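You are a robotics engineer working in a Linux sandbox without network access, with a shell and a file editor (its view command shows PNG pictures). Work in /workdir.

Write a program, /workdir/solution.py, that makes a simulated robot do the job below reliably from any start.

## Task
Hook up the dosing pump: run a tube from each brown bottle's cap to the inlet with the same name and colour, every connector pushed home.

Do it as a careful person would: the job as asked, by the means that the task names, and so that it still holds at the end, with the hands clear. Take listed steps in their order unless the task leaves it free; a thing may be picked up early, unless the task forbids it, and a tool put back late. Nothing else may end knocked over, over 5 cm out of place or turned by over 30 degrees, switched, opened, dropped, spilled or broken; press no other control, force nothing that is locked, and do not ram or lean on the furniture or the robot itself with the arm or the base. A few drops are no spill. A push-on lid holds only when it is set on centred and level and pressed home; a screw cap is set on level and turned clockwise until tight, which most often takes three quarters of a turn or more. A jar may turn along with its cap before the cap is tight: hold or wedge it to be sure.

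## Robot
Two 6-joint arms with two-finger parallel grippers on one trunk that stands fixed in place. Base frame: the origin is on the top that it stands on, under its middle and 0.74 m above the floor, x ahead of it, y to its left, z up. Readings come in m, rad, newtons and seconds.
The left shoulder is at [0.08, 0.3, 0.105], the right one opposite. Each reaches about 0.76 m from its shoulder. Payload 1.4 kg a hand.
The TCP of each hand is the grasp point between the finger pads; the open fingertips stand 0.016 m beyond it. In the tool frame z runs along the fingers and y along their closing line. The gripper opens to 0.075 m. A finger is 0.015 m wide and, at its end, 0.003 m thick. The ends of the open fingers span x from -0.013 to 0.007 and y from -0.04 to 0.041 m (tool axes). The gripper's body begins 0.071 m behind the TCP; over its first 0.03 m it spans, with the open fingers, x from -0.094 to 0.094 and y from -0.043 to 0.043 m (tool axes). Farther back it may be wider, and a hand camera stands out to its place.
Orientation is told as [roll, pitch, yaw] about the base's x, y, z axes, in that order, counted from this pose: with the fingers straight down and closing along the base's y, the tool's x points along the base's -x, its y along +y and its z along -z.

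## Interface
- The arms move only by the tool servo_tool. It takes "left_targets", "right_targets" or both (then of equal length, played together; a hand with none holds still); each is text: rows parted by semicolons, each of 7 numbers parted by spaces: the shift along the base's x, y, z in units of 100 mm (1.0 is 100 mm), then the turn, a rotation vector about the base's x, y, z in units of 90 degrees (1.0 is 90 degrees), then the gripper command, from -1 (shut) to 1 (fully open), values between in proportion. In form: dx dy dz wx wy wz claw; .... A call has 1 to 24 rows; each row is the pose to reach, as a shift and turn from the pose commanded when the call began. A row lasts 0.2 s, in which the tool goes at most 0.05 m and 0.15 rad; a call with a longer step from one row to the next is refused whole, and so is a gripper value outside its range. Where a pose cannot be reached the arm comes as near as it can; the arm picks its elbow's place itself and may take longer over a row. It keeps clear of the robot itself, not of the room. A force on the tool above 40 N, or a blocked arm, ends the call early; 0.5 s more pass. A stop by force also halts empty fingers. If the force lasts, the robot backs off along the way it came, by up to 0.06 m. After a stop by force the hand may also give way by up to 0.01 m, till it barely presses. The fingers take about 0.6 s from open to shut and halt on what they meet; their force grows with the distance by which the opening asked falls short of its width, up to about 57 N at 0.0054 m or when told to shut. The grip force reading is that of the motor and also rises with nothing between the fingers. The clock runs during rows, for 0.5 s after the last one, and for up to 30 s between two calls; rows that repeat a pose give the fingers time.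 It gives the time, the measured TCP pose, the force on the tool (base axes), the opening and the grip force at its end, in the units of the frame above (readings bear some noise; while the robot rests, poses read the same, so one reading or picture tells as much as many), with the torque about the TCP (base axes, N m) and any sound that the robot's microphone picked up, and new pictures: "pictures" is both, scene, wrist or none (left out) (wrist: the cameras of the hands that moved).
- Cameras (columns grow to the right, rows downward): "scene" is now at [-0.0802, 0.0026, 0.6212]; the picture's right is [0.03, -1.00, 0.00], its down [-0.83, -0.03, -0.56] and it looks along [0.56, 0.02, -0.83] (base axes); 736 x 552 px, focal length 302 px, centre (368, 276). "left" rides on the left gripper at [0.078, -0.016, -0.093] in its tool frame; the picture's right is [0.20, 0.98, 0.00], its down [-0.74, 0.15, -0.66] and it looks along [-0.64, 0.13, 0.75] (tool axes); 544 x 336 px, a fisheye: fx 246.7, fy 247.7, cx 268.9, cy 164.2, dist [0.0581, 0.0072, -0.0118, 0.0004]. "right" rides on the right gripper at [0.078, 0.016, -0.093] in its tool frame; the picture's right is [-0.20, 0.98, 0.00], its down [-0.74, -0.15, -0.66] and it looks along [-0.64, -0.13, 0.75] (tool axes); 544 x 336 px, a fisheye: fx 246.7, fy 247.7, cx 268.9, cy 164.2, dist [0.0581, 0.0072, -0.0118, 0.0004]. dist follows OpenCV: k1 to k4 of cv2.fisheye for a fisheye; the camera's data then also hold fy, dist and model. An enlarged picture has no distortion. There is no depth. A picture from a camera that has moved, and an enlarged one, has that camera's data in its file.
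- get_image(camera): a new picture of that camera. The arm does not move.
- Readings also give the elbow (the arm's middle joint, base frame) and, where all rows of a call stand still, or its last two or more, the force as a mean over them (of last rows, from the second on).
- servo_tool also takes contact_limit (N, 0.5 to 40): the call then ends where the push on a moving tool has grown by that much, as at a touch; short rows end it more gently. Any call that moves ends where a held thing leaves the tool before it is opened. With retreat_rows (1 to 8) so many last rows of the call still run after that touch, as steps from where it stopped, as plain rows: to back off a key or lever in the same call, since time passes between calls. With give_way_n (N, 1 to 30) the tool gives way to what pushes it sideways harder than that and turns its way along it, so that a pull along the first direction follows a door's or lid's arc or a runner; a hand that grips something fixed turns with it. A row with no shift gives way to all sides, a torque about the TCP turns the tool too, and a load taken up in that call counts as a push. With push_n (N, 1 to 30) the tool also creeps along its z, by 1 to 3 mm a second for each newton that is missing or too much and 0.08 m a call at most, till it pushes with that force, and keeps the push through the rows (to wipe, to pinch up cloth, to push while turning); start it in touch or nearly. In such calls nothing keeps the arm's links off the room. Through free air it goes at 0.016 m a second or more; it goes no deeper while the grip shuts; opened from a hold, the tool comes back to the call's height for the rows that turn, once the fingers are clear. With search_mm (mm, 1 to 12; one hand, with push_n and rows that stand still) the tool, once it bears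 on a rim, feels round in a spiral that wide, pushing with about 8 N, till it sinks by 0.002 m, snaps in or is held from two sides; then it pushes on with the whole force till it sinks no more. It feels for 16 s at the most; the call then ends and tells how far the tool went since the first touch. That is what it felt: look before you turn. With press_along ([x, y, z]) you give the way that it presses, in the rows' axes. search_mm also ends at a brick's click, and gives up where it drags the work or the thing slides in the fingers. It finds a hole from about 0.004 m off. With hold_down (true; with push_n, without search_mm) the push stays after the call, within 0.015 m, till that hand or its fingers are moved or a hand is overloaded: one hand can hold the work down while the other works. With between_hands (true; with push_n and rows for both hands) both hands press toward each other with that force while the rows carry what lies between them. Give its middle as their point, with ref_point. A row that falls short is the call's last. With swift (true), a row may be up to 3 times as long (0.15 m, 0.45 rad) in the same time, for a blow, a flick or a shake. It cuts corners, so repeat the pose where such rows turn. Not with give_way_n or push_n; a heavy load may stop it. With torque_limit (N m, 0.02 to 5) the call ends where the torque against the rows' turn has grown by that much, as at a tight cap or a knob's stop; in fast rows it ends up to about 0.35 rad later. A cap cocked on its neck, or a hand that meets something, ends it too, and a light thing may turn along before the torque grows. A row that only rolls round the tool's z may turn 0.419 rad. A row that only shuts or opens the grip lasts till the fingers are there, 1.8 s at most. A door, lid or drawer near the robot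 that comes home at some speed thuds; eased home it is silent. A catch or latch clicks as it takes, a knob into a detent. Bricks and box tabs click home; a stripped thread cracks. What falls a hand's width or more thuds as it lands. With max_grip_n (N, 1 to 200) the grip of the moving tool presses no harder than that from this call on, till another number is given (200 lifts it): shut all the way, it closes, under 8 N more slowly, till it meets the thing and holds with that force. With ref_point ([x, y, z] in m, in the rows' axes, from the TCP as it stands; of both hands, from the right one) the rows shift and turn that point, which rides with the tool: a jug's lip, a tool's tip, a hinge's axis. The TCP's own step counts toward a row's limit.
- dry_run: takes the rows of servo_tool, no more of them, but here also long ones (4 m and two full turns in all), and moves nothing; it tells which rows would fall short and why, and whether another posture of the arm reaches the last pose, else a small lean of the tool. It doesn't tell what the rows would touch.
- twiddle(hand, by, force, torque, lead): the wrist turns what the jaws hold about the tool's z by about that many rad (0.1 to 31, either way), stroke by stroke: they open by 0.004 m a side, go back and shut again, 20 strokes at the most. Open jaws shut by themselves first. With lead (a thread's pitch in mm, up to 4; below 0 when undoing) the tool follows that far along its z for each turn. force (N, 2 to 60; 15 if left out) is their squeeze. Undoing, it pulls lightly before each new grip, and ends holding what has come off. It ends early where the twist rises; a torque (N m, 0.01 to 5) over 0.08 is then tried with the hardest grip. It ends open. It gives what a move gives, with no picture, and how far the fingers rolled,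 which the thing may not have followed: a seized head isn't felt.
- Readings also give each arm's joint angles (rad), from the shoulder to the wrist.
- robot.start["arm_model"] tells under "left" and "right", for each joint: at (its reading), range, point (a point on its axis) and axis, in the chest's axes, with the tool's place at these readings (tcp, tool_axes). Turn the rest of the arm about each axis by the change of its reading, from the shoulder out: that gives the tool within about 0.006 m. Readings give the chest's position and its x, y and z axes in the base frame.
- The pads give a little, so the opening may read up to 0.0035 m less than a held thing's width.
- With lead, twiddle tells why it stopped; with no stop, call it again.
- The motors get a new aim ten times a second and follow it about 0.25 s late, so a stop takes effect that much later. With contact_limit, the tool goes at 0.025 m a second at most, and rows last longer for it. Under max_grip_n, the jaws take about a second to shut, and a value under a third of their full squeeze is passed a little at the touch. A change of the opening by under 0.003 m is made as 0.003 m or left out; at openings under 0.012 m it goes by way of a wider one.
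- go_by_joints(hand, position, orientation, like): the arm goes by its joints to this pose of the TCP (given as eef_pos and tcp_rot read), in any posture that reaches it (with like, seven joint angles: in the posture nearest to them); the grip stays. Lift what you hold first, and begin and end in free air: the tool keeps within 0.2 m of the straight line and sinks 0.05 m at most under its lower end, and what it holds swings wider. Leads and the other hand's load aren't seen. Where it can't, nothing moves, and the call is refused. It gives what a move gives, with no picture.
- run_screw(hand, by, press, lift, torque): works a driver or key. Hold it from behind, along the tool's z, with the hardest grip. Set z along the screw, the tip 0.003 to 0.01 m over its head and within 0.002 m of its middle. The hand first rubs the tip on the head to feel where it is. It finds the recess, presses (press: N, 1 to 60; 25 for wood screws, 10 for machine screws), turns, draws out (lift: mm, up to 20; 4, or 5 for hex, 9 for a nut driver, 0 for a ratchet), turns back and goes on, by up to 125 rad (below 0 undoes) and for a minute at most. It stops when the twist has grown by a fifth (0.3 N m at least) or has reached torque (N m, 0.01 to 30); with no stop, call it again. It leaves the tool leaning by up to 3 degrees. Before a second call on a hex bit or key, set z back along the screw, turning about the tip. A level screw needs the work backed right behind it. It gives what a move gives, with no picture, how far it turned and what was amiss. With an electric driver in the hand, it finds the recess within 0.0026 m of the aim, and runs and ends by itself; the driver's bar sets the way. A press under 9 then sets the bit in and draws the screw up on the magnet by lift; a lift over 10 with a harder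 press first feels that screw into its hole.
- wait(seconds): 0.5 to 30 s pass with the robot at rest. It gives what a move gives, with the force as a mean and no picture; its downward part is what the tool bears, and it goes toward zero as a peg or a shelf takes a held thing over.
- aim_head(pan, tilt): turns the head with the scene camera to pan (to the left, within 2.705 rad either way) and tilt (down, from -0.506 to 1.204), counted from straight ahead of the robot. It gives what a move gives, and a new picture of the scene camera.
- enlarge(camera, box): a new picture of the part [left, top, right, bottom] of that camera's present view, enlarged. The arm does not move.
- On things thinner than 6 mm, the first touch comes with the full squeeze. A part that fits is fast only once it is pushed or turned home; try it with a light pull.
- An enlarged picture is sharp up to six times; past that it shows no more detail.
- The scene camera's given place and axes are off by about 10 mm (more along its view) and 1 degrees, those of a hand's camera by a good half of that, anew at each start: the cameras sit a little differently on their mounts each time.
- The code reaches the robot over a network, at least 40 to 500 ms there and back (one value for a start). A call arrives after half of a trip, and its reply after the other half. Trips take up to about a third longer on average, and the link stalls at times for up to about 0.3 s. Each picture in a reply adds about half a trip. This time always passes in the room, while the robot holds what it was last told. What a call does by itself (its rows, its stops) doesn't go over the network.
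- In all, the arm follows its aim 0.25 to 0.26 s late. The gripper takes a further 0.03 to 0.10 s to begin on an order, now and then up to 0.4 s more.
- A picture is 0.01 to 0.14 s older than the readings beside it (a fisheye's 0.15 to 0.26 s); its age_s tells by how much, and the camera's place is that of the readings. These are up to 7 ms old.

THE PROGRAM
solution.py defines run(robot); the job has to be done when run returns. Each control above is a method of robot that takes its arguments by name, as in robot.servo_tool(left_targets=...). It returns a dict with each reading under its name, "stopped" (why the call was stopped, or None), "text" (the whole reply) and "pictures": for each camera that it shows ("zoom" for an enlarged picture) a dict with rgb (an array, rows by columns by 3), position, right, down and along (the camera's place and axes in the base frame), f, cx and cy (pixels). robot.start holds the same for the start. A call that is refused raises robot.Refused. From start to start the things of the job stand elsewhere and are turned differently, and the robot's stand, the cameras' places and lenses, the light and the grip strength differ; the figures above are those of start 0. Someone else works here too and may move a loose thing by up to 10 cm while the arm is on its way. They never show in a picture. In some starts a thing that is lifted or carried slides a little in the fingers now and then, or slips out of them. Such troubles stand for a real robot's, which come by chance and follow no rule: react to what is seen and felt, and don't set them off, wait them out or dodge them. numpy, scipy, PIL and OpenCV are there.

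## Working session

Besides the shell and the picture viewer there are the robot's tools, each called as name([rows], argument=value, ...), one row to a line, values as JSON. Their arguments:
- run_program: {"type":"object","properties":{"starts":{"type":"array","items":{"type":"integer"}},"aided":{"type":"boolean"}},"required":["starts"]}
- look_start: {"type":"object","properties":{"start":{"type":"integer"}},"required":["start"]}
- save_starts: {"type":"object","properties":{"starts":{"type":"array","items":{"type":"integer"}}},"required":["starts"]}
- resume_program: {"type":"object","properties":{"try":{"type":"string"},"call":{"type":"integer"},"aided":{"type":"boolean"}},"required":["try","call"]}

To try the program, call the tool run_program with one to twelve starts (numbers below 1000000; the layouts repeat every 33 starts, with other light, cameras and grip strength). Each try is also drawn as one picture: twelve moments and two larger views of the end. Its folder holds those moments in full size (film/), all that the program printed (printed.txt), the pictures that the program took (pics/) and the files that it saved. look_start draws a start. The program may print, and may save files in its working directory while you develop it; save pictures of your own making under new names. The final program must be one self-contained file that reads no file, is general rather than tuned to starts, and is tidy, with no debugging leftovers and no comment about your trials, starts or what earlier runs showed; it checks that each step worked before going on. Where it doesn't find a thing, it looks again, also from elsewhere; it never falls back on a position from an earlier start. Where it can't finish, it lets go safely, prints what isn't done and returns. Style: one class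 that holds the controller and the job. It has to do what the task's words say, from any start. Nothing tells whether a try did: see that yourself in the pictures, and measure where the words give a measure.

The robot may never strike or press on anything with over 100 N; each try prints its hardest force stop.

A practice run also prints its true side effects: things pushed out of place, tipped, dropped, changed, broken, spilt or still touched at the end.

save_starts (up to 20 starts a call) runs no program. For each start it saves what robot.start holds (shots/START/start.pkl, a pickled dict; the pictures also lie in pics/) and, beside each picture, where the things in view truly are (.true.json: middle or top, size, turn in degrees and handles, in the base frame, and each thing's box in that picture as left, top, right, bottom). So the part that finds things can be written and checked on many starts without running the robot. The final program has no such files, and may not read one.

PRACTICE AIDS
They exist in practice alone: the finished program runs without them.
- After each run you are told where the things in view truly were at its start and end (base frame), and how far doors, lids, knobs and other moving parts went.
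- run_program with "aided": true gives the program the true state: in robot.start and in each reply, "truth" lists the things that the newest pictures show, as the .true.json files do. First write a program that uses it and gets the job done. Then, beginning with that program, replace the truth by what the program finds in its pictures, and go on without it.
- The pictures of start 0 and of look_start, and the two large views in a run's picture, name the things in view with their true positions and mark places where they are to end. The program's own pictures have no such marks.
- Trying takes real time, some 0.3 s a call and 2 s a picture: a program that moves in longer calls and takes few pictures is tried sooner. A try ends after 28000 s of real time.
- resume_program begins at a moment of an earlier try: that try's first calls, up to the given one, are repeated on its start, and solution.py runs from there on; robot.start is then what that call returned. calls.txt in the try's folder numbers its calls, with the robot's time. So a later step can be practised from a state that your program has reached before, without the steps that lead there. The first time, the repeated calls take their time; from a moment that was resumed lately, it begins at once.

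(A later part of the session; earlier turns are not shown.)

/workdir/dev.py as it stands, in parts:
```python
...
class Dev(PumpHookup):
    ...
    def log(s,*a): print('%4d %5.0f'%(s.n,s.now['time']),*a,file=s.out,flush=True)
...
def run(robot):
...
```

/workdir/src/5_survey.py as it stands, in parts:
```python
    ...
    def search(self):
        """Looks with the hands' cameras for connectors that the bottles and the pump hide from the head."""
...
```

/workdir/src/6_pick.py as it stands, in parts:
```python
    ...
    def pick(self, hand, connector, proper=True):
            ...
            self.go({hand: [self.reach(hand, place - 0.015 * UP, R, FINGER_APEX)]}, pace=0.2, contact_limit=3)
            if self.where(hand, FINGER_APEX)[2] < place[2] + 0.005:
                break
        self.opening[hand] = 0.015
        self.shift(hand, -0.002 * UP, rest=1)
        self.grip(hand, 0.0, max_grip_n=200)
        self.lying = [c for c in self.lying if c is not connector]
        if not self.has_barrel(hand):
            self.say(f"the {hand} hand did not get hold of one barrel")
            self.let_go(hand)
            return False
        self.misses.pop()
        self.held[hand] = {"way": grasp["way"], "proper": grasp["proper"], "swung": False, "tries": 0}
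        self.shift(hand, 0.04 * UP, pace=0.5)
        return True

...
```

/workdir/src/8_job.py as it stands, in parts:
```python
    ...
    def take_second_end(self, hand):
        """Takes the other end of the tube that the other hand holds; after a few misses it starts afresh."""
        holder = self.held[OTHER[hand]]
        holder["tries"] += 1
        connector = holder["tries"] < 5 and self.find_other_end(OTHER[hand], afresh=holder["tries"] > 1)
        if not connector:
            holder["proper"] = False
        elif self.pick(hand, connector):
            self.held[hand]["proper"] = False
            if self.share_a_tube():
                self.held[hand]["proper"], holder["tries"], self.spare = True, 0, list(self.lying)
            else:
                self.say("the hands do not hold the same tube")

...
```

run_program(starts=[0,4,5,7,12,2,3,9,11,14,18,19], aided=true)

```text
start 0: the program ran to its end; ended at 1341 s after 926 calls; force stops 0; side effects: none; picture: runs/049_start0/film.png
truly, at the start (base frame, m): feed tube middle [0.398, 0.099, 0.003]; tube connector middle [0.41, -0.148, 0.006], turned 3.0 degrees; tube connector middle [0.387, 0.345, 0.006], turned -177.0 degrees; feed tube middle [0.255, -0.028, 0.004]; tube connector middle [0.269, -0.275, 0.006], turned 2.0 degrees; tube connector middle [0.227, 0.217, 0.006], turned -170.0 degrees; feed tube middle [0.317, 0.08, 0.003]; tube connector middle [0.321, -0.167, 0.006], turned 1.0 degrees; tube connector middle [0.312, 0.327, 0.006], turned -179.0 degrees; feed tube middle [0.251, 0.049, 0.003]; tube connector middle [0.232, -0.197, 0.006], turned -5.0 degrees; tube connector middle [0.271, 0.295, 0.006], turned 176.0 degrees; catch bottle middle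 [0.3, -0.383, 0.046], turned 90.0 degrees; catch bottle middle [0.3, -0.467, 0.046], turned 90.0 degrees; marine feed bottle middle [0.175, 0.295, 0.055], turned 90.0 degrees; black divider middle [0.395, 0.525, 0.03], turned 90.0 degrees
truly, at the end (base frame, m): feed tube middle [0.253, 0.212, 0.179]; tube connector middle [0.178, 0.124, 0.086], turned -69.0 degrees; tube connector middle [0.176, 0.295, 0.113], turned -68.0 degrees; feed tube middle [0.258, -0.059, 0.118]; tube connector middle [0.175, -0.115, 0.113], turned -60.0 degrees; tube connector middle [0.177, -0.026, 0.086], turned -67.0 degrees; feed tube middle [0.229, -0.068, 0.189]; tube connector middle [0.175, -0.195, 0.113], turned -69.0 degrees; tube connector middle [0.177, 0.074, 0.087], turned -56.0 degrees; feed tube middle [0.252, 0.104, 0.17]; tube connector middle [0.178, 0.024, 0.086], turned -79.0 degrees; tube connector middle [0.175, 0.215, 0.113], turned -77.0 degrees; scent card middle [0.275, 0.525, 0.033], turned 90.0 degrees; yellow divider middle [0.305, 0.525, 0.03], turned 90.0 degrees; yellow divider middle [0.335, 0.525, 0.03], turned 90.0 degrees; black divider middle [0.365, 0.525, 0.03], turned 90.0 degrees
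giving up: no end of the tube is within reach
not done: 1 of the four tubes are not hooked up

start 4: the program ran to its end; ended at 844 s after 509 calls; force stops 1, the hardest at 40 N; side effects: feed tube a on the floor; feed tube b on the floor; picture: runs/049_start4/film.png
truly, at the start (base frame, m): feed tube middle [0.398, 0.08, 0.003]; tube connector middle [0.378, -0.166, 0.006], turned -5.0 degrees; tube connector middle [0.417, 0.326, 0.006], turned 176.0 degrees; feed tube middle [0.293, -0.065, 0.005]; tube connector middle [0.223, -0.297, 0.006], turned -11.0 degrees; tube connector middle [0.436, 0.126, 0.006], turned 123.0 degrees; feed tube middle [0.325, 0.087, 0.003]; tube connector middle [0.313, -0.16, 0.006], turned -3.0 degrees; tube connector middle [0.336, 0.334, 0.006], turned 177.0 degrees; feed tube middle [0.265, -0.014, 0.003]; tube connector middle [0.291, -0.256, 0.006], turned -4.0 degrees; tube connector middle [0.243, 0.229, 0.006], turned 177.0 degrees; catch bottle middle [0.3, -0.383, 0.046], turned 90.0 degrees; catch bottle middle [0.3, -0.467, 0.046], turned 90.0 degrees; marine feed bottle middle [0.175, 0.295, 0.055], turned 90.0 degrees; black divider middle [0.395, 0.525, 0.03], turned 90.0 degrees
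truly, at the end (base frame, m): feed tube middle [0.212, -0.07, 0.183]; tube connector middle [0.176, -0.195, 0.113], turned -67.0 degrees; tube connector middle [0.139, 0.071, 0.087], turned -49.0 degrees; feed tube middle [0.439, -0.108, -0.737]; tube connector middle [0.513, -0.052, -0.734], turned -90.0 degrees; feed tube middle [0.222, 0.108, 0.181]; tube connector middle [0.135, 0.021, 0.086], turned -77.0 degrees; tube connector middle [0.175, 0.215, 0.113], turned -69.0 degrees; feed tube middle [0.231, -0.078, 0.105]; tube connector middle [0.175, -0.115, 0.113], turned -77.0 degrees; tube connector middle [0.132, -0.028, 0.086], turned -58.0 degrees; scent card middle [0.275, 0.525, 0.033], turned 90.0 degrees; yellow divider middle [0.305, 0.525, 0.03], turned 90.0 degrees; yellow divider middle [0.335, 0.525, 0.03], turned 90.0 degrees; black divider middle [0.365, 0.525, 0.03], turned 90.0 degrees; catch bottle middle [0.3, -0.467, 0.046], turned 90.0 degrees
stopped in row 1 (left hand): the force on the tool passed its limit at 40 N (the readings are from after the stop); the commanded pose is now the measured one
giving up: no end of the tube is within reach
not done: 1 of the four tubes are not hooked up

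start 5: the program ran to its end; ended at 1252 s after 843 calls; force stops 1, the hardest at 40 N; side effects: none; picture: runs/049_start5/film.png
truly, at the start (base frame, m): feed tube middle [0.448, 0.019, 0.003]; tube connector middle [0.436, -0.228, 0.006], turned -3.0 degrees; tube connector middle [0.46, 0.266, 0.006], turned 177.0 degrees; feed tube middle [0.392, 0.038, 0.003]; tube connector middle [0.393, -0.209, 0.006], turned 0.0 degrees; tube connector middle [0.393, 0.285, 0.006], turned -180.0 degrees; feed tube middle [0.372, 0.09, 0.003]; tube connector middle [0.353, -0.156, 0.006], turned -4.0 degrees; tube connector middle [0.389, 0.337, 0.006], turned 174.0 degrees; feed tube middle [0.317, 0.097, 0.003]; tube connector middle [0.31, -0.15, 0.006], turned -2.0 degrees; tube connector middle [0.324, 0.344, 0.006], turned 178.0 degrees; catch bottle middle [0.35, -0.383, 0.046], turned 90.0 degrees; marine feed bottle middle [0.225, 0.295, 0.055], turned 90.0 degrees; catch bottle middle [0.35, -0.467, 0.046], turned 90.0 degrees; violet feed bottle middle [0.225, 0.215, 0.055], turned 90.0 degrees
truly, at the end (base frame, m): feed tube middle [0.307, 0.222, 0.171]; tube connector middle [0.231, 0.123, 0.086], turned -68.0 degrees; tube connector middle [0.226, 0.295, 0.113], turned -26.0 degrees; feed tube middle [0.274, -0.068, 0.19]; tube connector middle [0.226, -0.195, 0.113], turned -98.0 degrees; tube connector middle [0.229, 0.073, 0.086], turned -41.0 degrees; feed tube middle [0.306, 0.116, 0.161]; tube connector middle [0.227, 0.023, 0.086], turned -87.0 degrees; tube connector middle [0.225, 0.214, 0.113], turned -41.0 degrees; feed tube middle [0.293, -0.083, 0.088]; tube connector middle [0.225, -0.115, 0.113],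 turned -88.0 degrees; tube connector middle [0.226, -0.027, 0.086], turned -50.0 degrees; scent card middle [0.325, 0.525, 0.033], turned 90.0 degrees; square post middle [0.188, -0.445, 0.091], turned 90.0 degrees; yellow divider middle [0.355, 0.525, 0.03], turned 90.0 degrees; grooved liner middle [0.21, 0.525, 0.02], turned 90.0 degrees
giving up: no end of the tube is within reach
not done: 1 of the four tubes are not hooked up

start 7: the program ran to its end; ended at 1384 s after 910 calls; force stops 0; side effects: none; picture: runs/049_start7/film.png
truly, at the start (base frame, m): feed tube middle [0.396, 0.099, 0.003]; tube connector middle [0.376, -0.147, 0.006], turned -5.0 degrees; tube connector middle [0.417, 0.345, 0.006], turned 175.0 degrees; feed tube middle [0.278, -0.046, 0.004]; tube connector middle [0.234, -0.287, 0.006], turned -2.0 degrees; tube connector middle [0.334, 0.193, 0.006], turned 168.0 degrees; feed tube middle [0.348, -0.001, 0.003]; tube connector middle [0.33, -0.248, 0.006], turned -4.0 degrees; tube connector middle [0.365, 0.245, 0.006], turned 176.0 degrees; feed tube middle [0.299, 0.078, 0.003]; tube connector middle [0.286, -0.168, 0.006], turned -4.0 degrees; tube connector middle [0.322, 0.322, 0.006], turned 169.0 degrees; catch bottle middle [0.3, -0.383, 0.046], turned 90.0 degrees; catch bottle middle [0.3, -0.467, 0.046], turned 90.0 degrees; marine feed bottle middle [0.175, 0.295, 0.055], turned 90.0 degrees; black divider middle [0.395, 0.525, 0.03], turned 90.0 degrees
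truly, at the end (base frame, m): feed tube middle [0.269, 0.215, 0.157]; tube connector middle [0.195, 0.124, 0.086], turned -69.0 degrees; tube connector middle [0.176, 0.295, 0.113], turned -67.0 degrees; feed tube middle [0.268, 0.125, 0.147]; tube connector middle [0.194, 0.024, 0.086], turned -79.0 degrees; tube connector middle [0.175, 0.215, 0.113], turned -77.0 degrees; feed tube middle [0.237, -0.066, 0.189]; tube connector middle [0.175, -0.195, 0.113], turned -69.0 degrees; tube connector middle [0.194, 0.074, 0.086], turned -37.0 degrees; feed tube middle [0.229, -0.122, 0.104]; tube connector middle [0.174, -0.115, 0.113], turned -130.0 degrees; tube connector middle [0.194, -0.026, 0.086], turned -55.0 degrees; scent card middle [0.275, 0.525, 0.033], turned 90.0 degrees; yellow divider middle [0.305, 0.525, 0.03], turned 90.0 degrees; yellow divider middle [0.335, 0.525, 0.03], turned 90.0 degrees; black divider middle [0.365, 0.525, 0.03], turned 90.0 degrees
giving up: no end of the tube is within reach
not done: 1 of the four tubes are not hooked up

start 12: the program ran to its end; ended at 1445 s after 987 calls; force stops 0; side effects: none; picture: runs/049_start12/film.png
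truly, at the start (base frame, m): feed tube middle [0.393, -0.063, 0.003]; tube connector middle [0.414, -0.309, 0.006], turned 5.0 degrees; tube connector middle [0.373, 0.183, 0.006], turned -175.0 degrees; feed tube middle [0.337, -0.008, 0.004]; tube connector middle [0.345, -0.255, 0.006], turned 0.0 degrees; tube connector middle [0.333, 0.238, 0.006], turned -177.0 degrees; feed tube middle [0.342, 0.087, 0.003]; tube connector middle [0.313, -0.158, 0.006], turned -5.0 degrees; tube connector middle [0.378, 0.331, 0.006], turned 174.0 degrees; feed tube middle [0.285, -0.024, 0.003]; tube connector middle [0.31, -0.27, 0.006], turned 6.0 degrees; tube connector middle [0.258, 0.222, 0.006], turned -174.0 degrees; catch bottle middle [0.3, -0.383, 0.046], turned 90.0 degrees; catch bottle middle [0.3, -0.467, 0.046], turned 90.0 degrees; marine feed bottle middle [0.175, 0.295, 0.055], turned 90.0 degrees; violet feed bottle middle [0.175, 0.215, 0.055], turned 90.0 degrees
truly, at the end (base frame, m): feed tube middle [0.264, 0.224, 0.152]; tube connector middle [0.186, 0.119, 0.086], turned -48.0 degrees; tube connector middle [0.176, 0.295, 0.113], turned -57.0 degrees; feed tube middle [0.242, -0.068, 0.175]; tube connector middle [0.175, -0.195, 0.113], turned 157.0 degrees; tube connector middle [0.186, 0.069, 0.086], turned 53.0 degrees; feed tube middle [0.256, 0.105, 0.096]; tube connector middle [0.186, 0.019, 0.086], turned -87.0 degrees; tube connector middle [0.175, 0.214, 0.113], turned -67.0 degrees; feed tube middle [0.252, -0.085, 0.091]; tube connector middle [0.175, -0.115, 0.113], turned -79.0 degrees; tube connector middle [0.186, -0.031, 0.086], turned -57.0 degrees; scent card middle [0.275, 0.525, 0.033], turned 90.0 degrees; yellow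 divider middle [0.305, 0.525, 0.03], turned 90.0 degrees; yellow divider middle [0.335, 0.525, 0.03], turned 90.0 degrees; catch bottle middle [0.3, -0.467, 0.046], turned 90.0 degrees
the right hand has lost its connector
all tubes are hooked up

start 2: the program ran to its end; ended at 1947 s after 1164 calls; force stops 0; side effects: feed tube a is still touched; feed tube b is still touched; picture: runs/049_start2/film.png
truly, at the start (base frame, m): feed tube middle [0.362, -0.036, 0.003]; tube connector middle [0.355, -0.283, 0.006], turned -2.0 degrees; tube connector middle [0.37, 0.211, 0.006], turned 178.0 degrees; feed tube middle [0.339, 0.018, 0.003]; tube connector middle [0.339, -0.229, 0.006], turned 0.0 degrees; tube connector middle [0.34, 0.266, 0.006], turned 179.0 degrees; feed tube middle [0.278, -0.022, 0.004]; tube connector middle [0.26, -0.268, 0.006], turned -7.0 degrees; tube connector middle [0.306, 0.223, 0.006], turned 169.0 degrees; feed tube middle [0.299, 0.087, 0.003]; tube connector middle [0.338, 0.33, 0.006], turned 175.0 degrees; catch bottle middle [0.3, -0.383, 0.046], turned 90.0 degrees; catch bottle middle [0.3, -0.467, 0.046], turned 90.0 degrees; marine feed bottle middle [0.175, 0.295, 0.055], turned 90.0 degrees; black divider middle [0.395, 0.525, 0.03], turned 90.0 degrees; violet feed bottle middle [0.175, 0.215, 0.055], turned 90.0 degrees
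truly, at the end (base frame, m): feed tube middle [0.463, -0.069, 0.092]; tube connector middle [0.384, -0.172, 0.073], turned -52.0 degrees; tube connector middle [0.373, 0.07, 0.142], turned -170.0 degrees; feed tube middle [0.221, -0.07, 0.193]; tube connector middle [0.175, -0.195, 0.113], turned -72.0 degrees; tube connector middle [0.182, 0.078, 0.086], turned -50.0 degrees; feed tube middle [0.218, -0.091, 0.087]; tube connector middle [0.174, -0.115, 0.113], turned -83.0 degrees; tube connector middle [0.172, -0.021, 0.086], turned -106.0 degrees; feed tube middle [0.246, 0.105, 0.182]; tube connector middle [0.177, 0.028, 0.086], turned -80.0 degrees; tube connector middle [0.175, 0.215, 0.113], turned -80.0 degrees; citrus feed bottle middle [0.174, -0.195, 0.055], turned 89.0 degrees; amber feed bottle middle [0.175, -0.115, 0.055], turned 90.0 degrees; dosing pump middle [0.186, 0.053, 0.039], turned 85.0 degrees; catch bottle middle [0.3, -0.383, 0.046], turned 90.0 degrees
the right hand has lost its connector
stopped early

start 3: the program ran to its end; ended at 1936 s after 1105 calls; force stops 0; side effects: none; picture: runs/049_start3/film.png
truly, at the start (base frame, m): feed tube middle [0.397, -0.013, 0.003]; tube connector middle [0.377, -0.26, 0.006], turned -5.0 degrees; tube connector middle [0.418, 0.233, 0.006], turned 175.0 degrees; feed tube middle [0.311, -0.062, 0.003]; tube connector middle [0.286, -0.306, 0.006], turned -3.0 degrees; tube connector middle [0.346, 0.181, 0.006], turned 178.0 degrees; feed tube middle [0.329, 0.083, 0.004]; tube connector middle [0.326, -0.164, 0.006], turned -3.0 degrees; tube connector middle [0.33, 0.329, 0.006], turned 177.0 degrees; feed tube middle [0.256, 0.092, 0.003]; tube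 connector middle [0.26, -0.155, 0.006], turned 1.0 degrees; tube connector middle [0.25, 0.339, 0.006], turned -179.0 degrees; catch bottle middle [0.3, -0.383, 0.046], turned 90.0 degrees; catch bottle middle [0.3, -0.467, 0.046], turned 90.0 degrees; marine feed bottle middle [0.175, 0.295, 0.055], turned 90.0 degrees; violet feed bottle middle [0.175, 0.215, 0.055], turned 90.0 degrees
truly, at the end (base frame, m): feed tube middle [0.404, -0.015, 0.003]; tube connector middle [0.377, -0.261, 0.006], turned -5.0 degrees; tube connector middle [0.447, 0.228, 0.006], turned 168.0 degrees; feed tube middle [0.246, -0.086, 0.099]; tube connector middle [0.175, -0.115, 0.113], turned -125.0 degrees; tube connector middle [0.184, -0.023, 0.086], turned -51.0 degrees; feed tube middle [0.26, 0.109, 0.141]; tube connector middle [0.179, 0.026, 0.086], turned -125.0 degrees; tube connector middle [0.175, 0.215, 0.113], turned -35.0 degrees; feed tube middle [0.256, 0.092, 0.003]; tube connector middle [0.26, -0.155, 0.006], turned 1.0 degrees; tube connector middle [0.25, 0.339, 0.006], turned -179.0 degrees; violet feed bottle middle [0.175, 0.215, 0.055], turned 91.0 degrees; marine feed bottle middle [0.175, 0.295, 0.055], turned 90.0 degrees; dosing pump middle [0.184, 0.052, 0.039], turned 95.0 degrees; catch bottle middle [0.3, -0.467, 0.046], turned 90.0 degrees
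the connector is not where it was seen
the connector is not where it was seen
stopped early

start 9: the program ran to its end; ended at 1921 s after 1163 calls; force stops 0; side effects: none; picture: runs/049_start9/film.png
truly, at the start (base frame, m): feed tube middle [0.383, 0.066, 0.003]; tube connector middle [0.385, -0.181, 0.006], turned 0.0 degrees; tube connector middle [0.381, 0.313, 0.006], turned -180.0 degrees; feed tube middle [0.36, -0.019, 0.003]; tube connector middle [0.36, -0.266, 0.006], turned 0.0 degrees; tube connector middle [0.362, 0.228, 0.006], turned 180.0 degrees; feed tube middle [0.293, -0.059, 0.003]; tube connector middle [0.29, -0.305, 0.006], turned -1.0 degrees; tube connector middle [0.295, 0.189, 0.006], turned 179.0 degrees; feed tube middle [0.248, 0.086, 0.003]; tube connector middle [0.231, -0.161, 0.006], turned -4.0 degrees; tube connector middle [0.264, 0.332, 0.006], turned 176.0 degrees; catch bottle middle [0.3, -0.383, 0.046], turned 90.0 degrees; catch bottle middle [0.3, -0.467, 0.046], turned 90.0 degrees; marine feed bottle middle [0.175, 0.295, 0.055], turned 90.0 degrees; violet feed bottle middle [0.175, 0.215, 0.055], turned 90.0 degrees
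truly, at the end (base frame, m): feed tube middle [0.22, -0.068, 0.194]; tube connector middle [0.176, -0.195, 0.113], turned -70.0 degrees; tube connector middle [0.18, 0.076, 0.086], turned -46.0 degrees; feed tube middle [0.261, 0.219, 0.17]; tube connector middle [0.185, 0.125, 0.086], turned -5.0 degrees; tube connector middle [0.176, 0.295, 0.113], turned -111.0 degrees; feed tube middle [0.251, 0.145, 0.168]; tube connector middle [0.176, 0.026, 0.089], turned -78.0 degrees; tube connector middle [0.175, 0.215, 0.115], turned -85.0 degrees; feed tube middle [0.113, 0.063, 0.066]; tube connector middle [0.063, -0.044, 0.007], turned 153.0 degrees; tube connector middle [0.172, -0.024, 0.086], turned -58.0 degrees; scent card middle [0.275, 0.525, 0.033], turned 90.0 degrees; yellow divider middle [0.305, 0.525, 0.03], turned 90.0 degrees; yellow divider middle [0.335, 0.525, 0.03], turned 90.0 degrees; catch bottle middle [0.3, -0.467, 0.046], turned 90.0 degrees
all tubes are hooked up

start 11: the program ran to its end; ended at 1940 s after 1166 calls; force stops 0; side effects: feed tube a is still touched; feed tube b is still touched; picture: runs/049_start11/film.png
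truly, at the start (base frame, m): feed tube middle [0.402, 0.0, 0.003]; tube connector middle [0.389, -0.247, 0.006], turned -3.0 degrees; tube connector middle [0.416, 0.246, 0.006], turned 177.0 degrees; feed tube middle [0.281, -0.074, 0.003]; tube connector middle [0.276, -0.321, 0.006], turned -1.0 degrees; tube connector middle [0.288, 0.173, 0.006], turned 179.0 degrees; feed tube middle [0.334, 0.079, 0.003]; tube connector middle [0.313, -0.167, 0.006], turned -5.0 degrees; tube connector middle [0.353, 0.325, 0.006], turned 175.0 degrees; feed tube middle [0.24, 0.048, 0.003]; tube connector middle [0.248, -0.199, 0.006], turned 2.0 degrees; tube connector middle [0.232, 0.295, 0.006], turned -178.0 degrees; catch bottle middle [0.3, -0.383, 0.046], turned 90.0 degrees; catch bottle middle [0.3, -0.467, 0.046], turned 90.0 degrees; marine feed bottle middle [0.175, 0.295, 0.055], turned 90.0 degrees; thumb nut middle [0.185, -0.385, 0.033], turned 90.0 degrees
truly, at the end (base frame, m): feed tube middle [0.336, 0.055, 0.116]; tube connector middle [0.352, -0.156, 0.151], turned 2.0 degrees; tube connector middle [0.343, 0.269, 0.16], turned -175.0 degrees; feed tube middle [0.249, 0.12, 0.136]; tube connector middle [0.151, 0.026, 0.086], turned -38.0 degrees; tube connector middle [0.176, 0.215, 0.113], turned -114.0 degrees; feed tube middle [0.221, -0.063, 0.179]; tube connector middle [0.175, -0.195, 0.113], turned -72.0 degrees; tube connector middle [0.149, 0.076, 0.086], turned -48.0 degrees; feed tube middle [0.248, -0.072, 0.121]; tube connector middle [0.175, -0.115, 0.113], turned -82.0 degrees; tube connector middle [0.153, -0.024, 0.086], turned -59.0 degrees; marine feed bottle middle [0.175, 0.295, 0.055], turned 90.0 degrees; amber feed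 bottle middle [0.175, -0.115, 0.055], turned 90.0 degrees; violet feed bottle middle [0.175, 0.215, 0.055], turned 90.0 degrees; citrus feed bottle middle [0.175, -0.195, 0.055], turned 90.0 degrees
the left hand has lost its connector
the right hand has lost its connector
the left hand has lost its connector
stopped early

start 14: the program ran to its end; ended at 1849 s after 1175 calls; force stops 0; side effects: feed violet tipped; feed tube a on the floor; feed tube b on the floor; picture: runs/049_start14/film.png
truly, at the start (base frame, m): feed tube middle [0.38, -0.023, 0.003]; tube connector middle [0.39, -0.269, 0.006], turned 2.0 degrees; tube connector middle [0.371, 0.224, 0.006], turned -178.0 degrees; feed tube middle [0.274, 0.007, 0.004]; tube connector middle [0.366, -0.218, 0.006], turned 32.0 degrees; tube connector middle [0.235, 0.249, 0.006], turned 179.0 degrees; feed tube middle [0.292, 0.009, 0.004]; tube connector middle [0.273, -0.232, 0.006], turned -17.0 degrees; tube connector middle [0.309, 0.251, 0.006], turned 164.0 degrees; feed tube middle [0.303, 0.084, 0.003]; tube connector middle [0.242, -0.155, 0.006], turned -10.0 degrees; tube connector middle [0.355, 0.326, 0.006], turned 169.0 degrees; catch bottle middle [0.3, -0.383, 0.046], turned 90.0 degrees; catch bottle middle [0.3, -0.467, 0.046], turned 90.0 degrees; marine feed bottle middle [0.175, 0.295, 0.055], turned 90.0 degrees; violet feed bottle middle [0.175, 0.215, 0.055], turned 90.0 degrees
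truly, at the end (base frame, m): feed tube middle [0.443, 0.218, -0.081]; tube connector middle [0.292, 0.303, 0.006], turned 32.0 degrees; feed tube middle [0.448, 0.115, -0.737]; tube connector middle [0.626, 0.073, -0.733], turned -70.0 degrees; feed tube middle [0.232, -0.043, 0.085]; tube connector middle [0.175, -0.115, 0.113], turned -112.0 degrees; tube connector middle [0.158, -0.028, 0.086], turned -54.0 degrees; feed tube middle [0.267, 0.102, 0.04]; tube connector middle [0.16, 0.021, 0.086], turned -70.0 degrees; tube connector middle [0.343, 0.291, 0.006], turned -58.0 degrees; scent card middle [0.275, 0.525, 0.033], turned 90.0 degrees; yellow divider middle [0.305, 0.525, 0.03], turned 90.0 degrees; catch bottle middle [0.3, -0.467, 0.046], turned 90.0 degrees; yellow divider middle [0.335, 0.525, 0.03], turned 90.0 degrees; black divider middle [0.365, 0.525, 0.03], turned 90.0 degrees; funnel bridge middle [0.35, -0.65, 0.016], turned 90.0 degrees
stopped in row 4 (left hand): the held thing left the tool; the commanded pose is now the measured one
giving up: a tube could not be hooked up
not done: 3 of the four tubes are not hooked up

start 18: the program ran to its end; ended at 1906 s after 1205 calls; force stops 0; side effects: feed tube a is still touched; feed tube b is still touched; feed tube is still touched; picture: runs/049_start18/film.png
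truly, at the start (base frame, m): feed tube middle [0.404, 0.072, 0.003]; tube connector middle [0.418, -0.175, 0.006], turned 3.0 degrees; tube connector middle [0.391, 0.319, 0.006], turned -178.0 degrees; feed tube middle [0.377, -0.021, 0.003]; tube connector middle [0.334, -0.263, 0.006], turned -8.0 degrees; tube connector middle [0.466, 0.206, -0.004], turned 151.0 degrees; feed tube middle [0.28, 0.095, 0.003]; tube connector middle [0.273, -0.151, 0.006], turned -5.0 degrees; tube connector middle [0.279, 0.342, 0.006], turned 177.0 degrees; feed tube middle [0.261, -0.039, 0.003]; tube connector middle [0.251, -0.282, 0.006], turned -14.0 degrees; tube connector middle [0.26, 0.205, 0.006], turned 173.0 degrees; catch bottle middle [0.3, -0.383, 0.046], turned 90.0 degrees; catch bottle middle [0.3, -0.467, 0.046], turned 90.0 degrees; marine feed bottle middle [0.175, 0.295, 0.055], turned 90.0 degrees; thumb nut middle [0.185, -0.385, 0.033], turned 90.0 degrees
truly, at the end (base frame, m): feed tube middle [0.458, 0.191, 0.157]; tube connector middle [0.38, 0.037, 0.141], turned 16.0 degrees; tube connector middle [0.393, 0.277, 0.095], turned -67.0 degrees; feed tube middle [0.245, -0.039, 0.137]; tube connector middle [0.175, -0.195, 0.113], turned -16.0 degrees; tube connector middle [0.172, 0.076, 0.086], turned -46.0 degrees; feed tube middle [0.254, 0.137, 0.121]; tube connector middle [0.175, 0.026, 0.086], turned -40.0 degrees; tube connector middle [0.175, 0.215, 0.113], turned -65.0 degrees; feed tube middle [0.249, -0.07, 0.113]; tube connector middle [0.175, -0.115, 0.113], turned -70.0 degrees; tube connector middle [0.178, -0.024, 0.087], turned -56.0 degrees; marine feed bottle middle [0.175, 0.295, 0.055], turned 90.0 degrees; violet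 feed bottle middle [0.175, 0.215, 0.055], turned 90.0 degrees; dosing pump middle [0.18, 0.051, 0.039], turned 94.0 degrees; black divider middle [0.395, 0.525, 0.03], turned 90.0 degrees
stopped early

start 19: the program ran to its end; ended at 1928 s after 1303 calls; force stops 1, the hardest at 42 N; side effects: feed tube a is still touched; picture: runs/049_start19/film.png
truly, at the start (base frame, m): feed tube middle [0.441, -0.03, 0.003]; tube connector middle [0.463, -0.276, 0.006], turned 5.0 degrees; tube connector middle [0.42, 0.216, 0.006], turned -175.0 degrees; feed tube middle [0.352, -0.061, 0.003]; tube connector middle [0.326, -0.307, 0.006], turned -6.0 degrees; tube connector middle [0.379, 0.184, 0.006], turned 174.0 degrees; feed tube middle [0.392, 0.097, 0.003]; tube connector middle [0.362, -0.148, 0.006], turned -7.0 degrees; tube connector middle [0.421, 0.343, 0.006], turned 173.0 degrees; feed tube middle [0.297, 0.007, 0.003]; tube connector middle [0.287, -0.24, 0.006], turned -2.0 degrees; tube connector middle [0.305, 0.254, 0.006], turned 178.0 degrees; catch bottle middle [0.35, -0.383, 0.046], turned 90.0 degrees; marine feed bottle middle [0.225, 0.295, 0.055], turned 90.0 degrees; catch bottle middle [0.35, -0.467, 0.046], turned 90.0 degrees; violet feed bottle middle [0.225, 0.215, 0.055], turned 90.0 degrees
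truly, at the end (base frame, m): feed tube middle [0.358, 0.003, 0.068]; tube connector middle [0.381, -0.151, 0.031], turned -28.0 degrees; tube connector middle [0.215, 0.076, 0.088], turned -41.0 degrees; feed tube middle [0.296, -0.06, 0.092]; tube connector middle [0.225, -0.115, 0.113], turned -88.0 degrees; tube connector middle [0.223, -0.024, 0.086], turned -50.0 degrees; feed tube middle [0.298, 0.121, 0.125]; tube connector middle [0.219, 0.026, 0.086], turned -87.0 degrees; tube connector middle [0.225, 0.215, 0.113], turned -38.0 degrees; feed tube middle [0.296, 0.198, 0.172]; tube connector middle [0.211, 0.126, 0.086], turned -57.0 degrees; tube connector middle [0.226, 0.295, 0.113], turned -69.0 degrees; citrus feed bottle middle [0.23, -0.193, 0.059], turned 89.0 degrees; amber feed bottle middle [0.225, -0.115, 0.055], turned 90.0 degrees; scent card middle [0.325, 0.525, 0.033], turned 90.0 degrees; yellow divider middle [0.355, 0.525, 0.03], turned 90.0 degrees
stopped in row 2 (right hand): the force on the tool passed its limit at 42 N (the readings are from after the stop); the commanded pose is now the measured one
stopped early
```

```bash
cd /workdir; python3 sm.py 049 1300 | sed 's/the connector is not where it was seen/NOTSEEN/g; s/the hands do not hold the same tube/NS/g; s/hand has lost its connector/LOST/g; s/hand did not get hold of one barrel/NOBARREL/g; s/STOP(the held thing lef)/LEFT/g; s/ push OK/ OK/g; s/°//g' | grep -v '^$'
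```

```text
049_start0 t=1341 Pr lay Pl 55 Sl 20 58 Sr 18 [l inlet az180 20 OK]160 [r cap az170 25 push push FAIL]@214 [r cap az190 18 OK]249 Pl lay Pr 56 Sr 40 Sr 40 Sr 40 PUTr@340 Pr 57 Sr 30 Sr 27 56 Sl 11 [r inlet az170 27 OK]503 [l cap az170 11 OK]538 Pr Pl 57 Sl 23 57 Sr 26 Sr 16 [l inlet az190 24 OK]681 [r cap az180 16 OK]713 Pl Pr 57 Sr 32 Sr 30 59 Sl 14 Sl 6 [r inlet az180 30 OK]857 [l cap az180 6 OK]900 "open ['(162.4 -108.3 104.0)']"@907 "search []"@926 "giving up: no end of the tube is within reach"@926 "not done: 1 of the four tubes are not hooked up"@926
049_start11 t=1940 Pr Pl 57 Sl 57 Sl 30 Sl 27 58 Sr 18 [l inlet az190 27 OK]182 [r cap az170 19 OK]217 Pr Pl 56 Sr 56 Sr 56 Sr 57 PUTr@302 Pr 57 Sr 57 Sr 52 Sr 26 56 Sl 58 Sl 26 Sl LEFT@414 "the left LOST"@416 Pl 56 Sl 18 [r inlet az170 26 push push FAIL]@512 [r inlet az200 27 short@542x8 push short@550x35 push short@598x5 FAIL]@602 [r inlet az170 27 LEFT@612 "the right LOST"@615 lay Pr 56 Sr 27 [r inlet az220 28 push FAIL]@807 [r inlet az170 27 OK]846 [l cap az180 19 OK]880 Pr Pl 57 Sl 37 Sl 26 Sl LEFT@956 "the left LOST"@958 Pl 57 Sl 46 Sl 28 Sl 22 57 Sr 25 Sr 16 [l inlet az200 22 OK]1084 [r cap az180 16 OK]1117 Pr lay Pl
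049_start12 t=1444 Pr lay Pl 56 Sl 35 Sl 26 53 Sr 32 Sr 25 Sr 21 [l inlet az190 26 OK]193 [r cap az170 21 OK]228 Pr Pl 54 Sr 30 Sr "the right LOST"@292 lay Pr 45 Sr 25 57 Sl 24 Sl 18 [r inlet az160 25 OK]418 [l cap az180 18 OK]461 Pl Pr 58 Sl short@516 18 54 Sr 27 Sr 18 [l inlet az210 INSPECT?@565 OK]591 [r cap az180 18 OK]628 Pl lay Pr 54 Sr 31 56 Sl short@704 27 Sl 19 Sl 18 18 PUTl@751 Pl 59 Sl short@791 16 Sl short@803 12 [r inlet az180 31 push push FAIL]@901 [r inlet az200 30 OK]941 [l cap az190 12 OK]980 "open []"@987 "all tubes are hooked up"@987
049_start14 t=1849 Pr Pl 56 Sl 56 Sl 35 Sl 28 59 Sr 59 Sr 51 Sr 32 PUTr@167 heard:thud,@171 lay Pr 45 Sr 14 [l inlet az190 28 OK]273 [r cap az180 14 OK]314 Pl Pr 61 Sr 16 56 Sl 56 Sl 39 39 PUTl@408 Pl 56 Sl 34 34 PUTl@455 Pl 55 Sl 63 Sl 39 Sl 33 32 PUTl@530 Pl 52 Sl 26 Sl 24 24 PUTl@595 Pl 62 Sl short@635 29 Sl 29 29 PUTl@659 Pl 68 Sl 27 Sl 25 25 PUTl@719 Pl 39 Sl 25 25 PUTl@765 Pl 72 Sl 24 Sl 21 20 PUTl@827 Pl 67 Sl short@869 29 28 PUTl@877 Pl 72 Sl 21 Sl 16 [r inlet az180 17 OK]967 [l cap az170 10 push BLIND@1050 FAIL]@1050 [l cap az150 INSPECT?@1057 BLIND@1058 [l cap az130 INSPECT?@1065 BLIND@1066 PUTl@1068 Pl~ 56 Sl 56 Sl 32 Sl 24 24 PUTl@1144 Pl~ F@1167x5 LEFT@1172 "stopped in row 4 (left hand): the held thing left the tool; the commanded pose is now the measured one"@1172 "giving up: a tube could not be hooked up"@1172 "not done: 3 of the four tubes are not hooked up"@1175
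049_start18 t=1906 Pr lay Pl 63 Sl 41 Sl 41 Sl 41 PUTl@130 Pl 55 Sl 37 Sl 29 Sl 25 55 Sr INSPECT?@227 36 Sr 26 Sr INSPECT?@262 12 [l inlet az190 25 OK]300 [r cap az180 12 OK]351 Pr Pl 57 Sr 5 56 Sl short@422 23 Sl 19 [r inlet az210 18 OK]476 [l cap az180 19 OK]509 Pr lay Pl 56 Sl 39 Sl 31 Sl 27 26 PUTl@607 lay Pl 55 Sl 31 Sl 25 55 Sr INSPECT?@694 INSPECT?@696 PUTr@696 Pr 38 Sr INSPECT?@743 10 [l inlet az200 26 OK]780 [r cap az190 11 OK]813 Pl Pr 55 Sr 28 55 Sl short@882 26 Sl 21 21 PUTl@907 Pl 55 Sl 23 Sl 17 Sl short@976 16 15 PUTl@992 Pl 55 Sl 29 Sl 22 22 PUTl@1059 Pl 55 Sl 30 Sl 24 24 PUTl@1125 Pl 56 Sl 25 Sl short@1173 20 20 Sl 20 20
049_start19 t=1928 Pr Pl 58 Sl 36 Sl 28 59 Sr 56 Sr 27 Sr 22 [l inlet az200 28 OK]199 [r cap az160 22 OK]237 Pr Pl 58 Sr 30 Sr 24 59 Sl 51 Sl 25 Sl 19 [r inlet az160 25 OK]407 [l cap az210 19 OK]442 Pl Pr 58 Sl 58 Sl 60 Sl 35 PUTl@529 Pl 57 Sl 33 Sl 25 59 Sr 55 Sr 23 [l inlet az210 24 OK]650 [r cap az150 23 OK]681 "search ['(315.0 255.8)', '(287.8 -232.2)']"@704 Pl Pr F@727x8 STOP(the force on the t)@736 "stopped in row 2 (right hand): the force on the tool passed its limit at 42 N (the readings are from after the stop); the commanded pose is now the measured one"@736 lay Pr 59 Sr 57 Sr 47 Sr 24 F@807 heard:pop@808 61 Sl 16 [r inlet az190 25 OK]864 [l cap az180 17 OK]907 "open ['(231.1 -105.0 104.0)']"@914 Pr~ 55 Sr 47 Sr 31 Sr 24 [r cap az180 23 BLIND@980 [r cap az160 23 BLIND@988 PUTr@990 Pr~ PUTr@1015 Pr~ 58 Sr 14 [r cap az200 15 BLIND@1063 [r cap az220 14 BLIND@1071 [r cap az240 16 BLIND@1079 PUTr@1081 Pr~ 54 Sr 7 [r cap az180 7 BLIND@1132 [r cap az200 7 BLIND@1140 [r cap az220 7 BLIND@1148 PUTr@1150 Pr~ PUTr@1175 Pr~ PUTr@1199 Pr~ PUTr@1228 Pr~ PUTr@1252 Pr~ PUTr@1276 Pr~
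049_start2 t=1947 Pr Pl 56 56 PUTl@81 Pl 57 Sl 25 59 Sr 59 Sr 30 Sr 22 [l inlet az190 25 OK]206 [r cap az170 23 OK]240 Pl lay Pr 38 Sr 38 Sr 39 Sr 42 PUTr@333 Pr 59 Sr 56 Sr 30 Sr 26 61 Sl 27 Sl 14 [r inlet az170 26 OK]468 [l cap az170 14 OK]501 Pl Pr 58 Sl 25 59 Sr 21 Sr 17 [l inlet az200 25 OK]637 [r cap az180 17 OK]670 Pr Pl 59 Sr LEFT@716 "the right LOST"@718 Pr 58 Sr 58 Sr 58 Sr 57 PUTr@778 Pr 58 Sr 59 Sr 58 Sr 56 PUTr@844 Pr 59 Sr 59 Sr 59 Sr 58 PUTr@910 Pr 59 Sr 59 Sr 59 Sr 59 PUTr@977 Pr 59 Sr 58 Sr 59 Sr 58 PUTr@1040 Pr 59 Sr 59 Sr 59 Sr 59 PUTr@1102 Pr 59 Sr 59 Sr 59 Sr 58
049_start3 t=1936 Pr Pl 61 Sl 59 Sl 57 Sl 37 PUTl@116 lay Pl "NOTSEEN"@136 MISS@136 lay lay Pl "NOTSEEN"@156 MISS@156 lay Pl 48 Sl 25 58 Sr 58 Sr 53 Sr 27 PUTr@243 lay Pr 48 Sr 34 Sr 15 [l inlet az200 25 OK]343 [r cap az170 15 push OK]400 Pl Pr 59 Sr 58 Sr 58 Sr 58 PUTr@482 Pr 58 Sr 58 Sr 58 Sr 57 PUTr@549 Pr 59 Sr 59 Sr 58 Sr 57 PUTr@622 Pr 59 Sr 27 63 Sl 51 Sl 24 Sl 18 PUTl@721 Pl 56 Sl 26 Sl 18 Sl 18 18 PUTl@799 Pl 54 Sl 29 Sl 21 21 PUTl@862 Pl 55 Sl 26 Sl 21 Sl 21 21 PUTl@939 Pl 48 Sl 18 Sl 13 [r inlet az170 28 push OK]1068 [l cap az170 14 OK]1102
049_start4 t=844 Pr Pl 56 Sl 26 heard:thud,@98 59 Sr 20 [l inlet az190 26 OK]149 [r cap az170 20 OK]180 Pr Pl 58 Sr 28 60 Sl 24 Sl 16 [r inlet az170 28 OK]309 [l cap az180 17 OK]343 Pr Pl 61 Sl 21 58 Sr 19 [l inlet az200 21 push short@449x7 OK]456 STOP(the force on the t)@457 "stopped in row 1 (left hand): the force on the tool passed its limit at 40 N (the readings are from after the stop); the commanded pose is now the measured one"@459 [r cap az180 19 OK]486 "search []"@509 "giving up: no end of the tube is within reach"@509 "not done: 1 of the four tubes are not hooked up"@509
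049_start5 t=1252 Pl lay Pr 58 Sl 35 Sl 29 58 Sr 26 Sr 19 [l inlet az200 29 OK]204 [r cap az160 20 OK]236 Pr lay Pl 58 Sr 31 Sr 25 58 Sl 25 Sl 19 [r inlet az160 25 push STOP(the force on the t)@376 OK]377 [l cap az210 19 push OK]434 Pl Pr 57 Sl 40 Sl 30 Sl 23 58 Sr 25 Sr 19 [l inlet az210 23 OK]589 [r cap az150 20 push OK]650 Pr Pl 57 Sr 27 57 Sl 31 Sl 17 [r inlet az180 27 OK]783 [l cap az180 17 OK]817 "open ['(220.4 -125.9 104.0)']"@824 "search []"@843 "giving up: no end of the tube is within reach"@843 "not done: 1 of the four tubes are not hooked up"@843
049_start7 t=1384 Pl lay lay lay Pr 59 Sl 31 Sl 25 57 Sr 27 Sr 27 Sr 35 PUTr@192 Pr 58 Sr 29 Sr 23 [l inlet az190 25 OK]289 [r cap az170 23 OK]323 Pr Pl 57 Sr 31 Sr 27 57 Sl 13 [r inlet az170 27 OK]451 [l cap az170 13 OK]486 Pr Pl 55 Sl 24 56 Sr 29 Sr 19 [l inlet az210 25 OK]609 [r cap az180 18 OK]640 Pl Pr 57 Sr 32 Sr 30 59 Sl 28 28 PUTl@742 lay Pl 56 Sl 17 Sl 7 [r inlet az180 30 OK]846 [l cap az180 7 OK]884 "open ['(177.0 -187.5 104.0)']"@891 "search []"@910 "giving up: no end of the tube is within reach"@910 "not done: 1 of the four tubes are not hooked up"@910
049_start9 t=1919 Pl lay Pr 57 Sl 39 Sl 31 31 Sl 24 24 PUTl@133 Pl 59 Sl short@171 27 59 Sr 51 Sr 24 Sr 19 [l inlet az190 27 OK]254 [r cap az170 19 OK]286 Pr Pl 59 Sr 47 Sr 27 F@354 58 Sl 20 Sl 11 F@386 [r inlet az170 heard:pop@388 27 OK]413 [l cap az160 11 OK]450 Pl Pr 57 Sl 35 Sl 24 58 Sr 43 Sr 23 Sr 13 [l inlet az200 INSPECT?@570 OK]594 [r cap az180 13 OK]626 Pl Pr 59 Sr 58 Sr 56 Sr 54 PUTr@706 Pr 58 Sr 56 Sr 52 Sr 45 PUTr@772 Pr 58 Sr 58 Sr 57 Sr 55 PUTr@839 Pr 58 Sr 56 Sr 54 Sr 52 PUTr@902 Pr 58 Sr 55 Sr 21 58 Sl 21 Sl 11 11 PUTl@989 Pl 59 Sl 16 Sl 8 [r inlet az200 INSPECT?@1056 OK]1088 [l cap az180 9 push short@1132 OK]1156 "open []"@1163 "all tubes are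 hooked up"@1163
```

```bash
cd /workdir && cat > sw.py <<'E'
# sw.py run...: one line per swing
import sys,re,glob
for f in [x for r in sys.argv[1:] for x in sorted(glob.glob('runs/'+r+'/log.txt'))]:
    pre='';line=None; print('==',f.split('/')[1])
    for l in open(f):
        m=re.search(r"inspect (\w+) True \('\(([^)]*)\)', ([-\d.]+)",l)
        if m:
            v=m[2].split(); cur='(%s,%s)%.0f'%(v[0],v[2],float(m[3]))
            if line: print(line,'=>',cur); line=None
            pre=cur
        elif ' swing ' in l and 'FORCE' not in l: w=l.split(); line='%s %s %s %s |'%(w[0],w[3][0],w[4],pre)
        elif 'corner' in l and line:
            m=re.search(r'\(([^)]*)\) F \[([^]]*)\] w (\S+)',l); p=m[1].split(); F=m[2].split(); line+=' %.0f,%.0f/%.0f'%(float(p[0]),float(p[2]),float(F[0]))
        elif line and ('lost' in l or 'inspect' in l): print(line,'=> LOST' if 'lost' in l else '=> ?'); line=None
E
python3 sw.py 049_start2 | head -24; python3 sw.py 049_start0 | head -16; python3 sw.py 049_start18 | head -14
```

```text
== 049_start2
110 l 0.04 (4.1,15.0)57 | 8,18/4 8,18/5 6,21/2 -4,18/4 -6,19/9 -6,18/8 -5,18/3 => (-1.1,16.0)25
126 r 0.15 (1.9,13.9)59 | 10,15/1 10,15/1 9,23/1 8,19/1 7,19/5 7,17/4 8,17/2 => (2.4,13.5)59
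140 r 0.15 (2.4,13.5)59 | 10,16/-0 10,16/-2 8,22/0 7,18/3 6,18/5 -4,20/3 -3,18/4 => (-4.8,15.4)31
152 r 0.35 (-4.8,15.4)31 | -0,17/-2 -1,17/0 -3,19/2 -4,19/6 -4,19/5 -4,21/3 -4,22/4 -3,21/2 => (-5.6,15.1)23
292 r 0.3 (3.8,11.8)38 | 10,16/-0 10,17/-0 8,21/2 7,20/7 7,20/4 7,19/5 8,18/1 => (3.8,11.9)38
304 r 0.55 (3.8,11.9)38 | 10,17/-0 10,17/-1 8,20/4 7,20/6 7,19/4 7,19/5 7,18/4 7,19/5 8,19/2 => (3.0,11.9)39
319 r 0.6 (3.0,11.9)39 | 10,16/-1 10,16/2 8,21/3 7,21/5 7,20/5 7,19/5 7,18/4 7,19/5 8,19/2 => (2.2,12.0)42
362 r 0.05 (1.4,13.9)59 | 10,17/-1 9,17/0 8,22/-0 7,19/2 6,19/6 5,19/4 6,19/3 => (0.7,14.1)56
374 r 0.05 (0.7,14.1)56 | 8,16/-1 8,15/2 7,22/1 5,19/3 3,19/4 -4,20/4 -3,18/3 => (-2.8,15.6)30
387 r 0.17 (-2.8,15.6)30 | 0,17/-1 -0,17/-1 -2,18/3 -4,18/6 -4,19/4 -4,20/5 -3,20/1 => (-3.3,15.8)26
403 l 0.23 (2.4,14.2)61 | 7,17/0 8,17/-2 7,24/1 6,18/2 5,18/5 -5,21/5 -6,20/4 -5,18/3 => (-5.4,14.8)27
420 l 0.45 (-5.4,14.8)27 | -3,16/-0 -3,16/-0 -4,20/2 -5,20/6 -5,18/3 -7,19/4 -8,20/3 -7,20/2 => (-6.2,14.5)14
546 l 0.1 (2.5,14.5)58 | 8,18/-1 8,18/1 8,24/-0 7,17/2 4,18/5 -5,19/3 -4,20/3 => (-3.1,15.6)26
565 r 0.26 (2.3,14.4)60 | 10,17/-0 9,17/1 9,23/-0 7,17/4 -1,20/2 -4,21/5 -4,22/5 -4,22/3 => (-3.4,16.0)21
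578 r 0.4 (-3.4,16.0)21 | 1,19/-1 0,19/-1 -3,19/4 -4,19/5 -4,21/4 -4,22/5 -4,23/7 -3,22/3 => (-4.9,15.2)17
715 r 0.0 (0.9,13.8)59 | 59,29/-1 => LOST
742 r 0.0 (0.5,13.8)59 | 9,16/0 9,16/0 8,21/2 7,18/3 6,19/5 6,18/4 => (-0.1,13.9)59
753 r 0.0 (-0.1,13.9)59 | 9,16/-0 8,16/0 8,22/0 6,19/2 5,19/6 6,19/3 => (0.1,14.0)59
767 r 0.0 (0.1,14.0)59 | 8,17/-1 8,16/1 8,22/1 6,19/3 5,19/5 6,18/3 => (0.4,13.9)58
808 r 0.0 (0.4,13.7)59 | 9,16/-1 9,16/-1 8,22/2 6,19/3 6,19/5 6,18/3 => (1.0,13.9)59
819 r 0.0 (1.0,13.9)59 | 9,17/-0 8,17/-0 8,23/2 6,19/2 5,19/4 6,18/3 => (0.6,13.9)59
831 r 0.0 (0.6,13.9)59 | 8,17/-1 8,16/0 8,22/1 6,19/4 5,19/5 6,19/1 => (0.4,14.1)57
873 r 0.0 (1.2,13.6)59 | 10,16/-2 9,16/-1 8,23/1 7,19/2 6,19/6 7,19/4 => (1.3,13.8)59
== 049_start0
86 l 0.05 (4.4,13.9)56 | 9,15/-1 9,15/-2 8,23/1 7,18/2 -5,21/5 -6,21/7 -4,19/4 => (-0.4,15.0)20
109 r 0.13 (5.4,14.1)59 | 11,14/-1 11,14/-0 10,22/2 9,18/3 -5,21/4 -6,20/4 -5,20/4 => (-0.1,15.9)18
301 r 0.04 (-0.7,13.7)56 | 6,17/-1 5,17/-0 5,21/2 3,20/3 -6,19/6 -6,19/6 -5,18/2 => (-5.0,15.2)40
313 r 0.04 (-5.0,15.2)40 | -2,17/-0 -2,17/0 0,22/-2 -5,21/3 -6,18/6 -6,18/6 -5,18/2 => (-5.3,15.3)40
327 r 0.04 (-5.3,15.3)40 | -2,17/-1 -2,17/0 -1,24/-0 -5,21/3 -6,20/6 -6,17/6 -4,17/2 => (-5.2,15.1)40
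377 r 0.04 (2.0,13.8)58 | 9,18/0 9,18/-0 8,22/1 6,18/3 -5,20/5 -6,20/7 -5,18/3 => (-3.1,15.0)30
394 r 0.15 (-3.1,15.0)30 | -2,16/-1 -2,16/-0 -4,18/2 -5,18/5 -6,22/4 -5,22/2 => (-3.1,15.4)27
410 l 0.3 (4.9,14.0)56 | 9,18/2 9,17/2 4,22/2 -5,20/3 -6,20/8 -6,18/8 -7,15/8 -6,16/4 => (-1.8,14.2)12
582 l 0.11 (4.1,13.7)57 | 9,17/-2 9,16/-0 8,24/1 7,18/2 -5,20/5 -6,19/5 -4,18/2 => (-2.3,15.0)24
600 r 0.24 (0.9,13.4)57 | 8,18/-1 8,17/0 7,23/0 5,19/2 -1,20/4 -6,19/4 -6,18/4 -6,18/2 => (-4.9,15.0)26
613 r 0.45 (-4.9,15.0)26 | -2,17/-1 -2,18/0 -4,19/2 -5,19/5 -6,19/5 -7,20/3 -7,21/3 -6,20/0 => (-5.4,14.7)17
757 r 0.0 (2.1,13.9)58 | 8,18/-1 7,18/-0 6,22/1 5,18/3 -5,19/6 -4,18/4 => (-3.0,15.5)32
769 r 0.1 (-3.0,15.5)32 | -2,16/-1 -2,17/-0 -5,19/2 -5,19/5 -6,19/4 -5,19/2 => (-3.2,15.5)30
785 l 0.35 (2.9,13.7)60 | 8,13/-1 8,13/-1 7,22/2 6,20/2 -5,22/4 -5,18/5 -6,16/5 -7,16/4 -6,18/0 => (-3.9,14.5)14
801 l 0.45 (-3.9,14.5)14 | 14,19/-1 9,18/-0 2,19/-2 -3,19/-1 -3,19/-1 -4,19/3 -5,19/5 -6,18/4 -6,18/3 -7,20/4 -7,20/0 => (-4.3,14.1)7
== 049_start18
84 l 0.04 (2.0,12.2)63 | 10,17/-1 10,17/-1 9,23/2 8,18/3 -3,20/5 -4,20/6 -2,18/3 => (-5.5,14.4)41
103 l 0.04 (-5.5,14.4)41 | 0,15/-1 -0,16/-1 2,24/1 -2,23/3 -3,21/6 -3,18/6 -2,17/3 => (-5.3,14.4)41
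117 l 0.04 (-5.3,14.4)41 | 1,16/-1 1,16/-0 1,23/1 -2,22/4 -3,21/6 -3,18/6 -2,18/2 => (-5.4,14.5)41
160 l 0.04 (0.8,12.8)56 | 9,18/-1 9,18/-0 9,24/0 7,19/2 -3,20/6 -3,20/6 -2,19/4 => (-5.4,15.0)37
176 l 0.27 (-5.4,15.0)37 | 1,16/-0 0,16/1 -2,18/3 -3,18/7 -3,21/4 -3,22/5 -2,21/1 => (-5.7,14.0)29
191 l 0.37 (-5.7,14.0)29 | 1,16/-0 1,16/0 -2,19/2 -3,19/6 -3,20/6 -3,22/5 -2,21/4 -2,20/3 => (-6.1,13.9)25
208 r 0.12 (1.2,12.7)55 | 8,15/0 8,16/-1 7,23/1 5,20/3 2,20/6 -5,17/2 -5,17/4 => ?
229 r 0.37 (-4.6,14.6)36 | -3,16/-0 -2,16/0 -4,19/3 -6,19/6 -6,19/4 -6,19/4 -6,19/4 -6,19/1 => (-5.5,14.7)26
244 r 0.47 (-5.5,14.7)26 | -2,19/-0 -2,19/-1 -4,19/2 -6,19/5 -6,18/3 -6,18/3 -7,19/4 -5,19/1 => ?
399 r 0.04 (5.2,14.2)57 | 9,18/3 9,18/3 1,22/1 -5,19/3 -6,20/8 -6,19/7 -5,19/4 => (4.6,14.0)5
415 l 0.24 (3.3,11.6)56 | 9,17/4 9,17/3 3,21/2 -2,19/4 -3,19/7 -3,18/5 -3,20/6 -2,19/1 => (-3.6,14.0)24
428 l 0.39 (-3.6,14.0)24 | 0,15/-0 0,16/-1 -2,20/5 -3,20/7 -3,21/6 -3,22/6 -2,22/6 -2,22/3 => (-4.7,13.7)19
561 l 0.1 (0.1,11.5)56 | 8,17/-1 8,18/-1 8,22/1 6,18/2 2,20/4 -3,20/4 -2,18/4 => (-6.4,14.6)40
```

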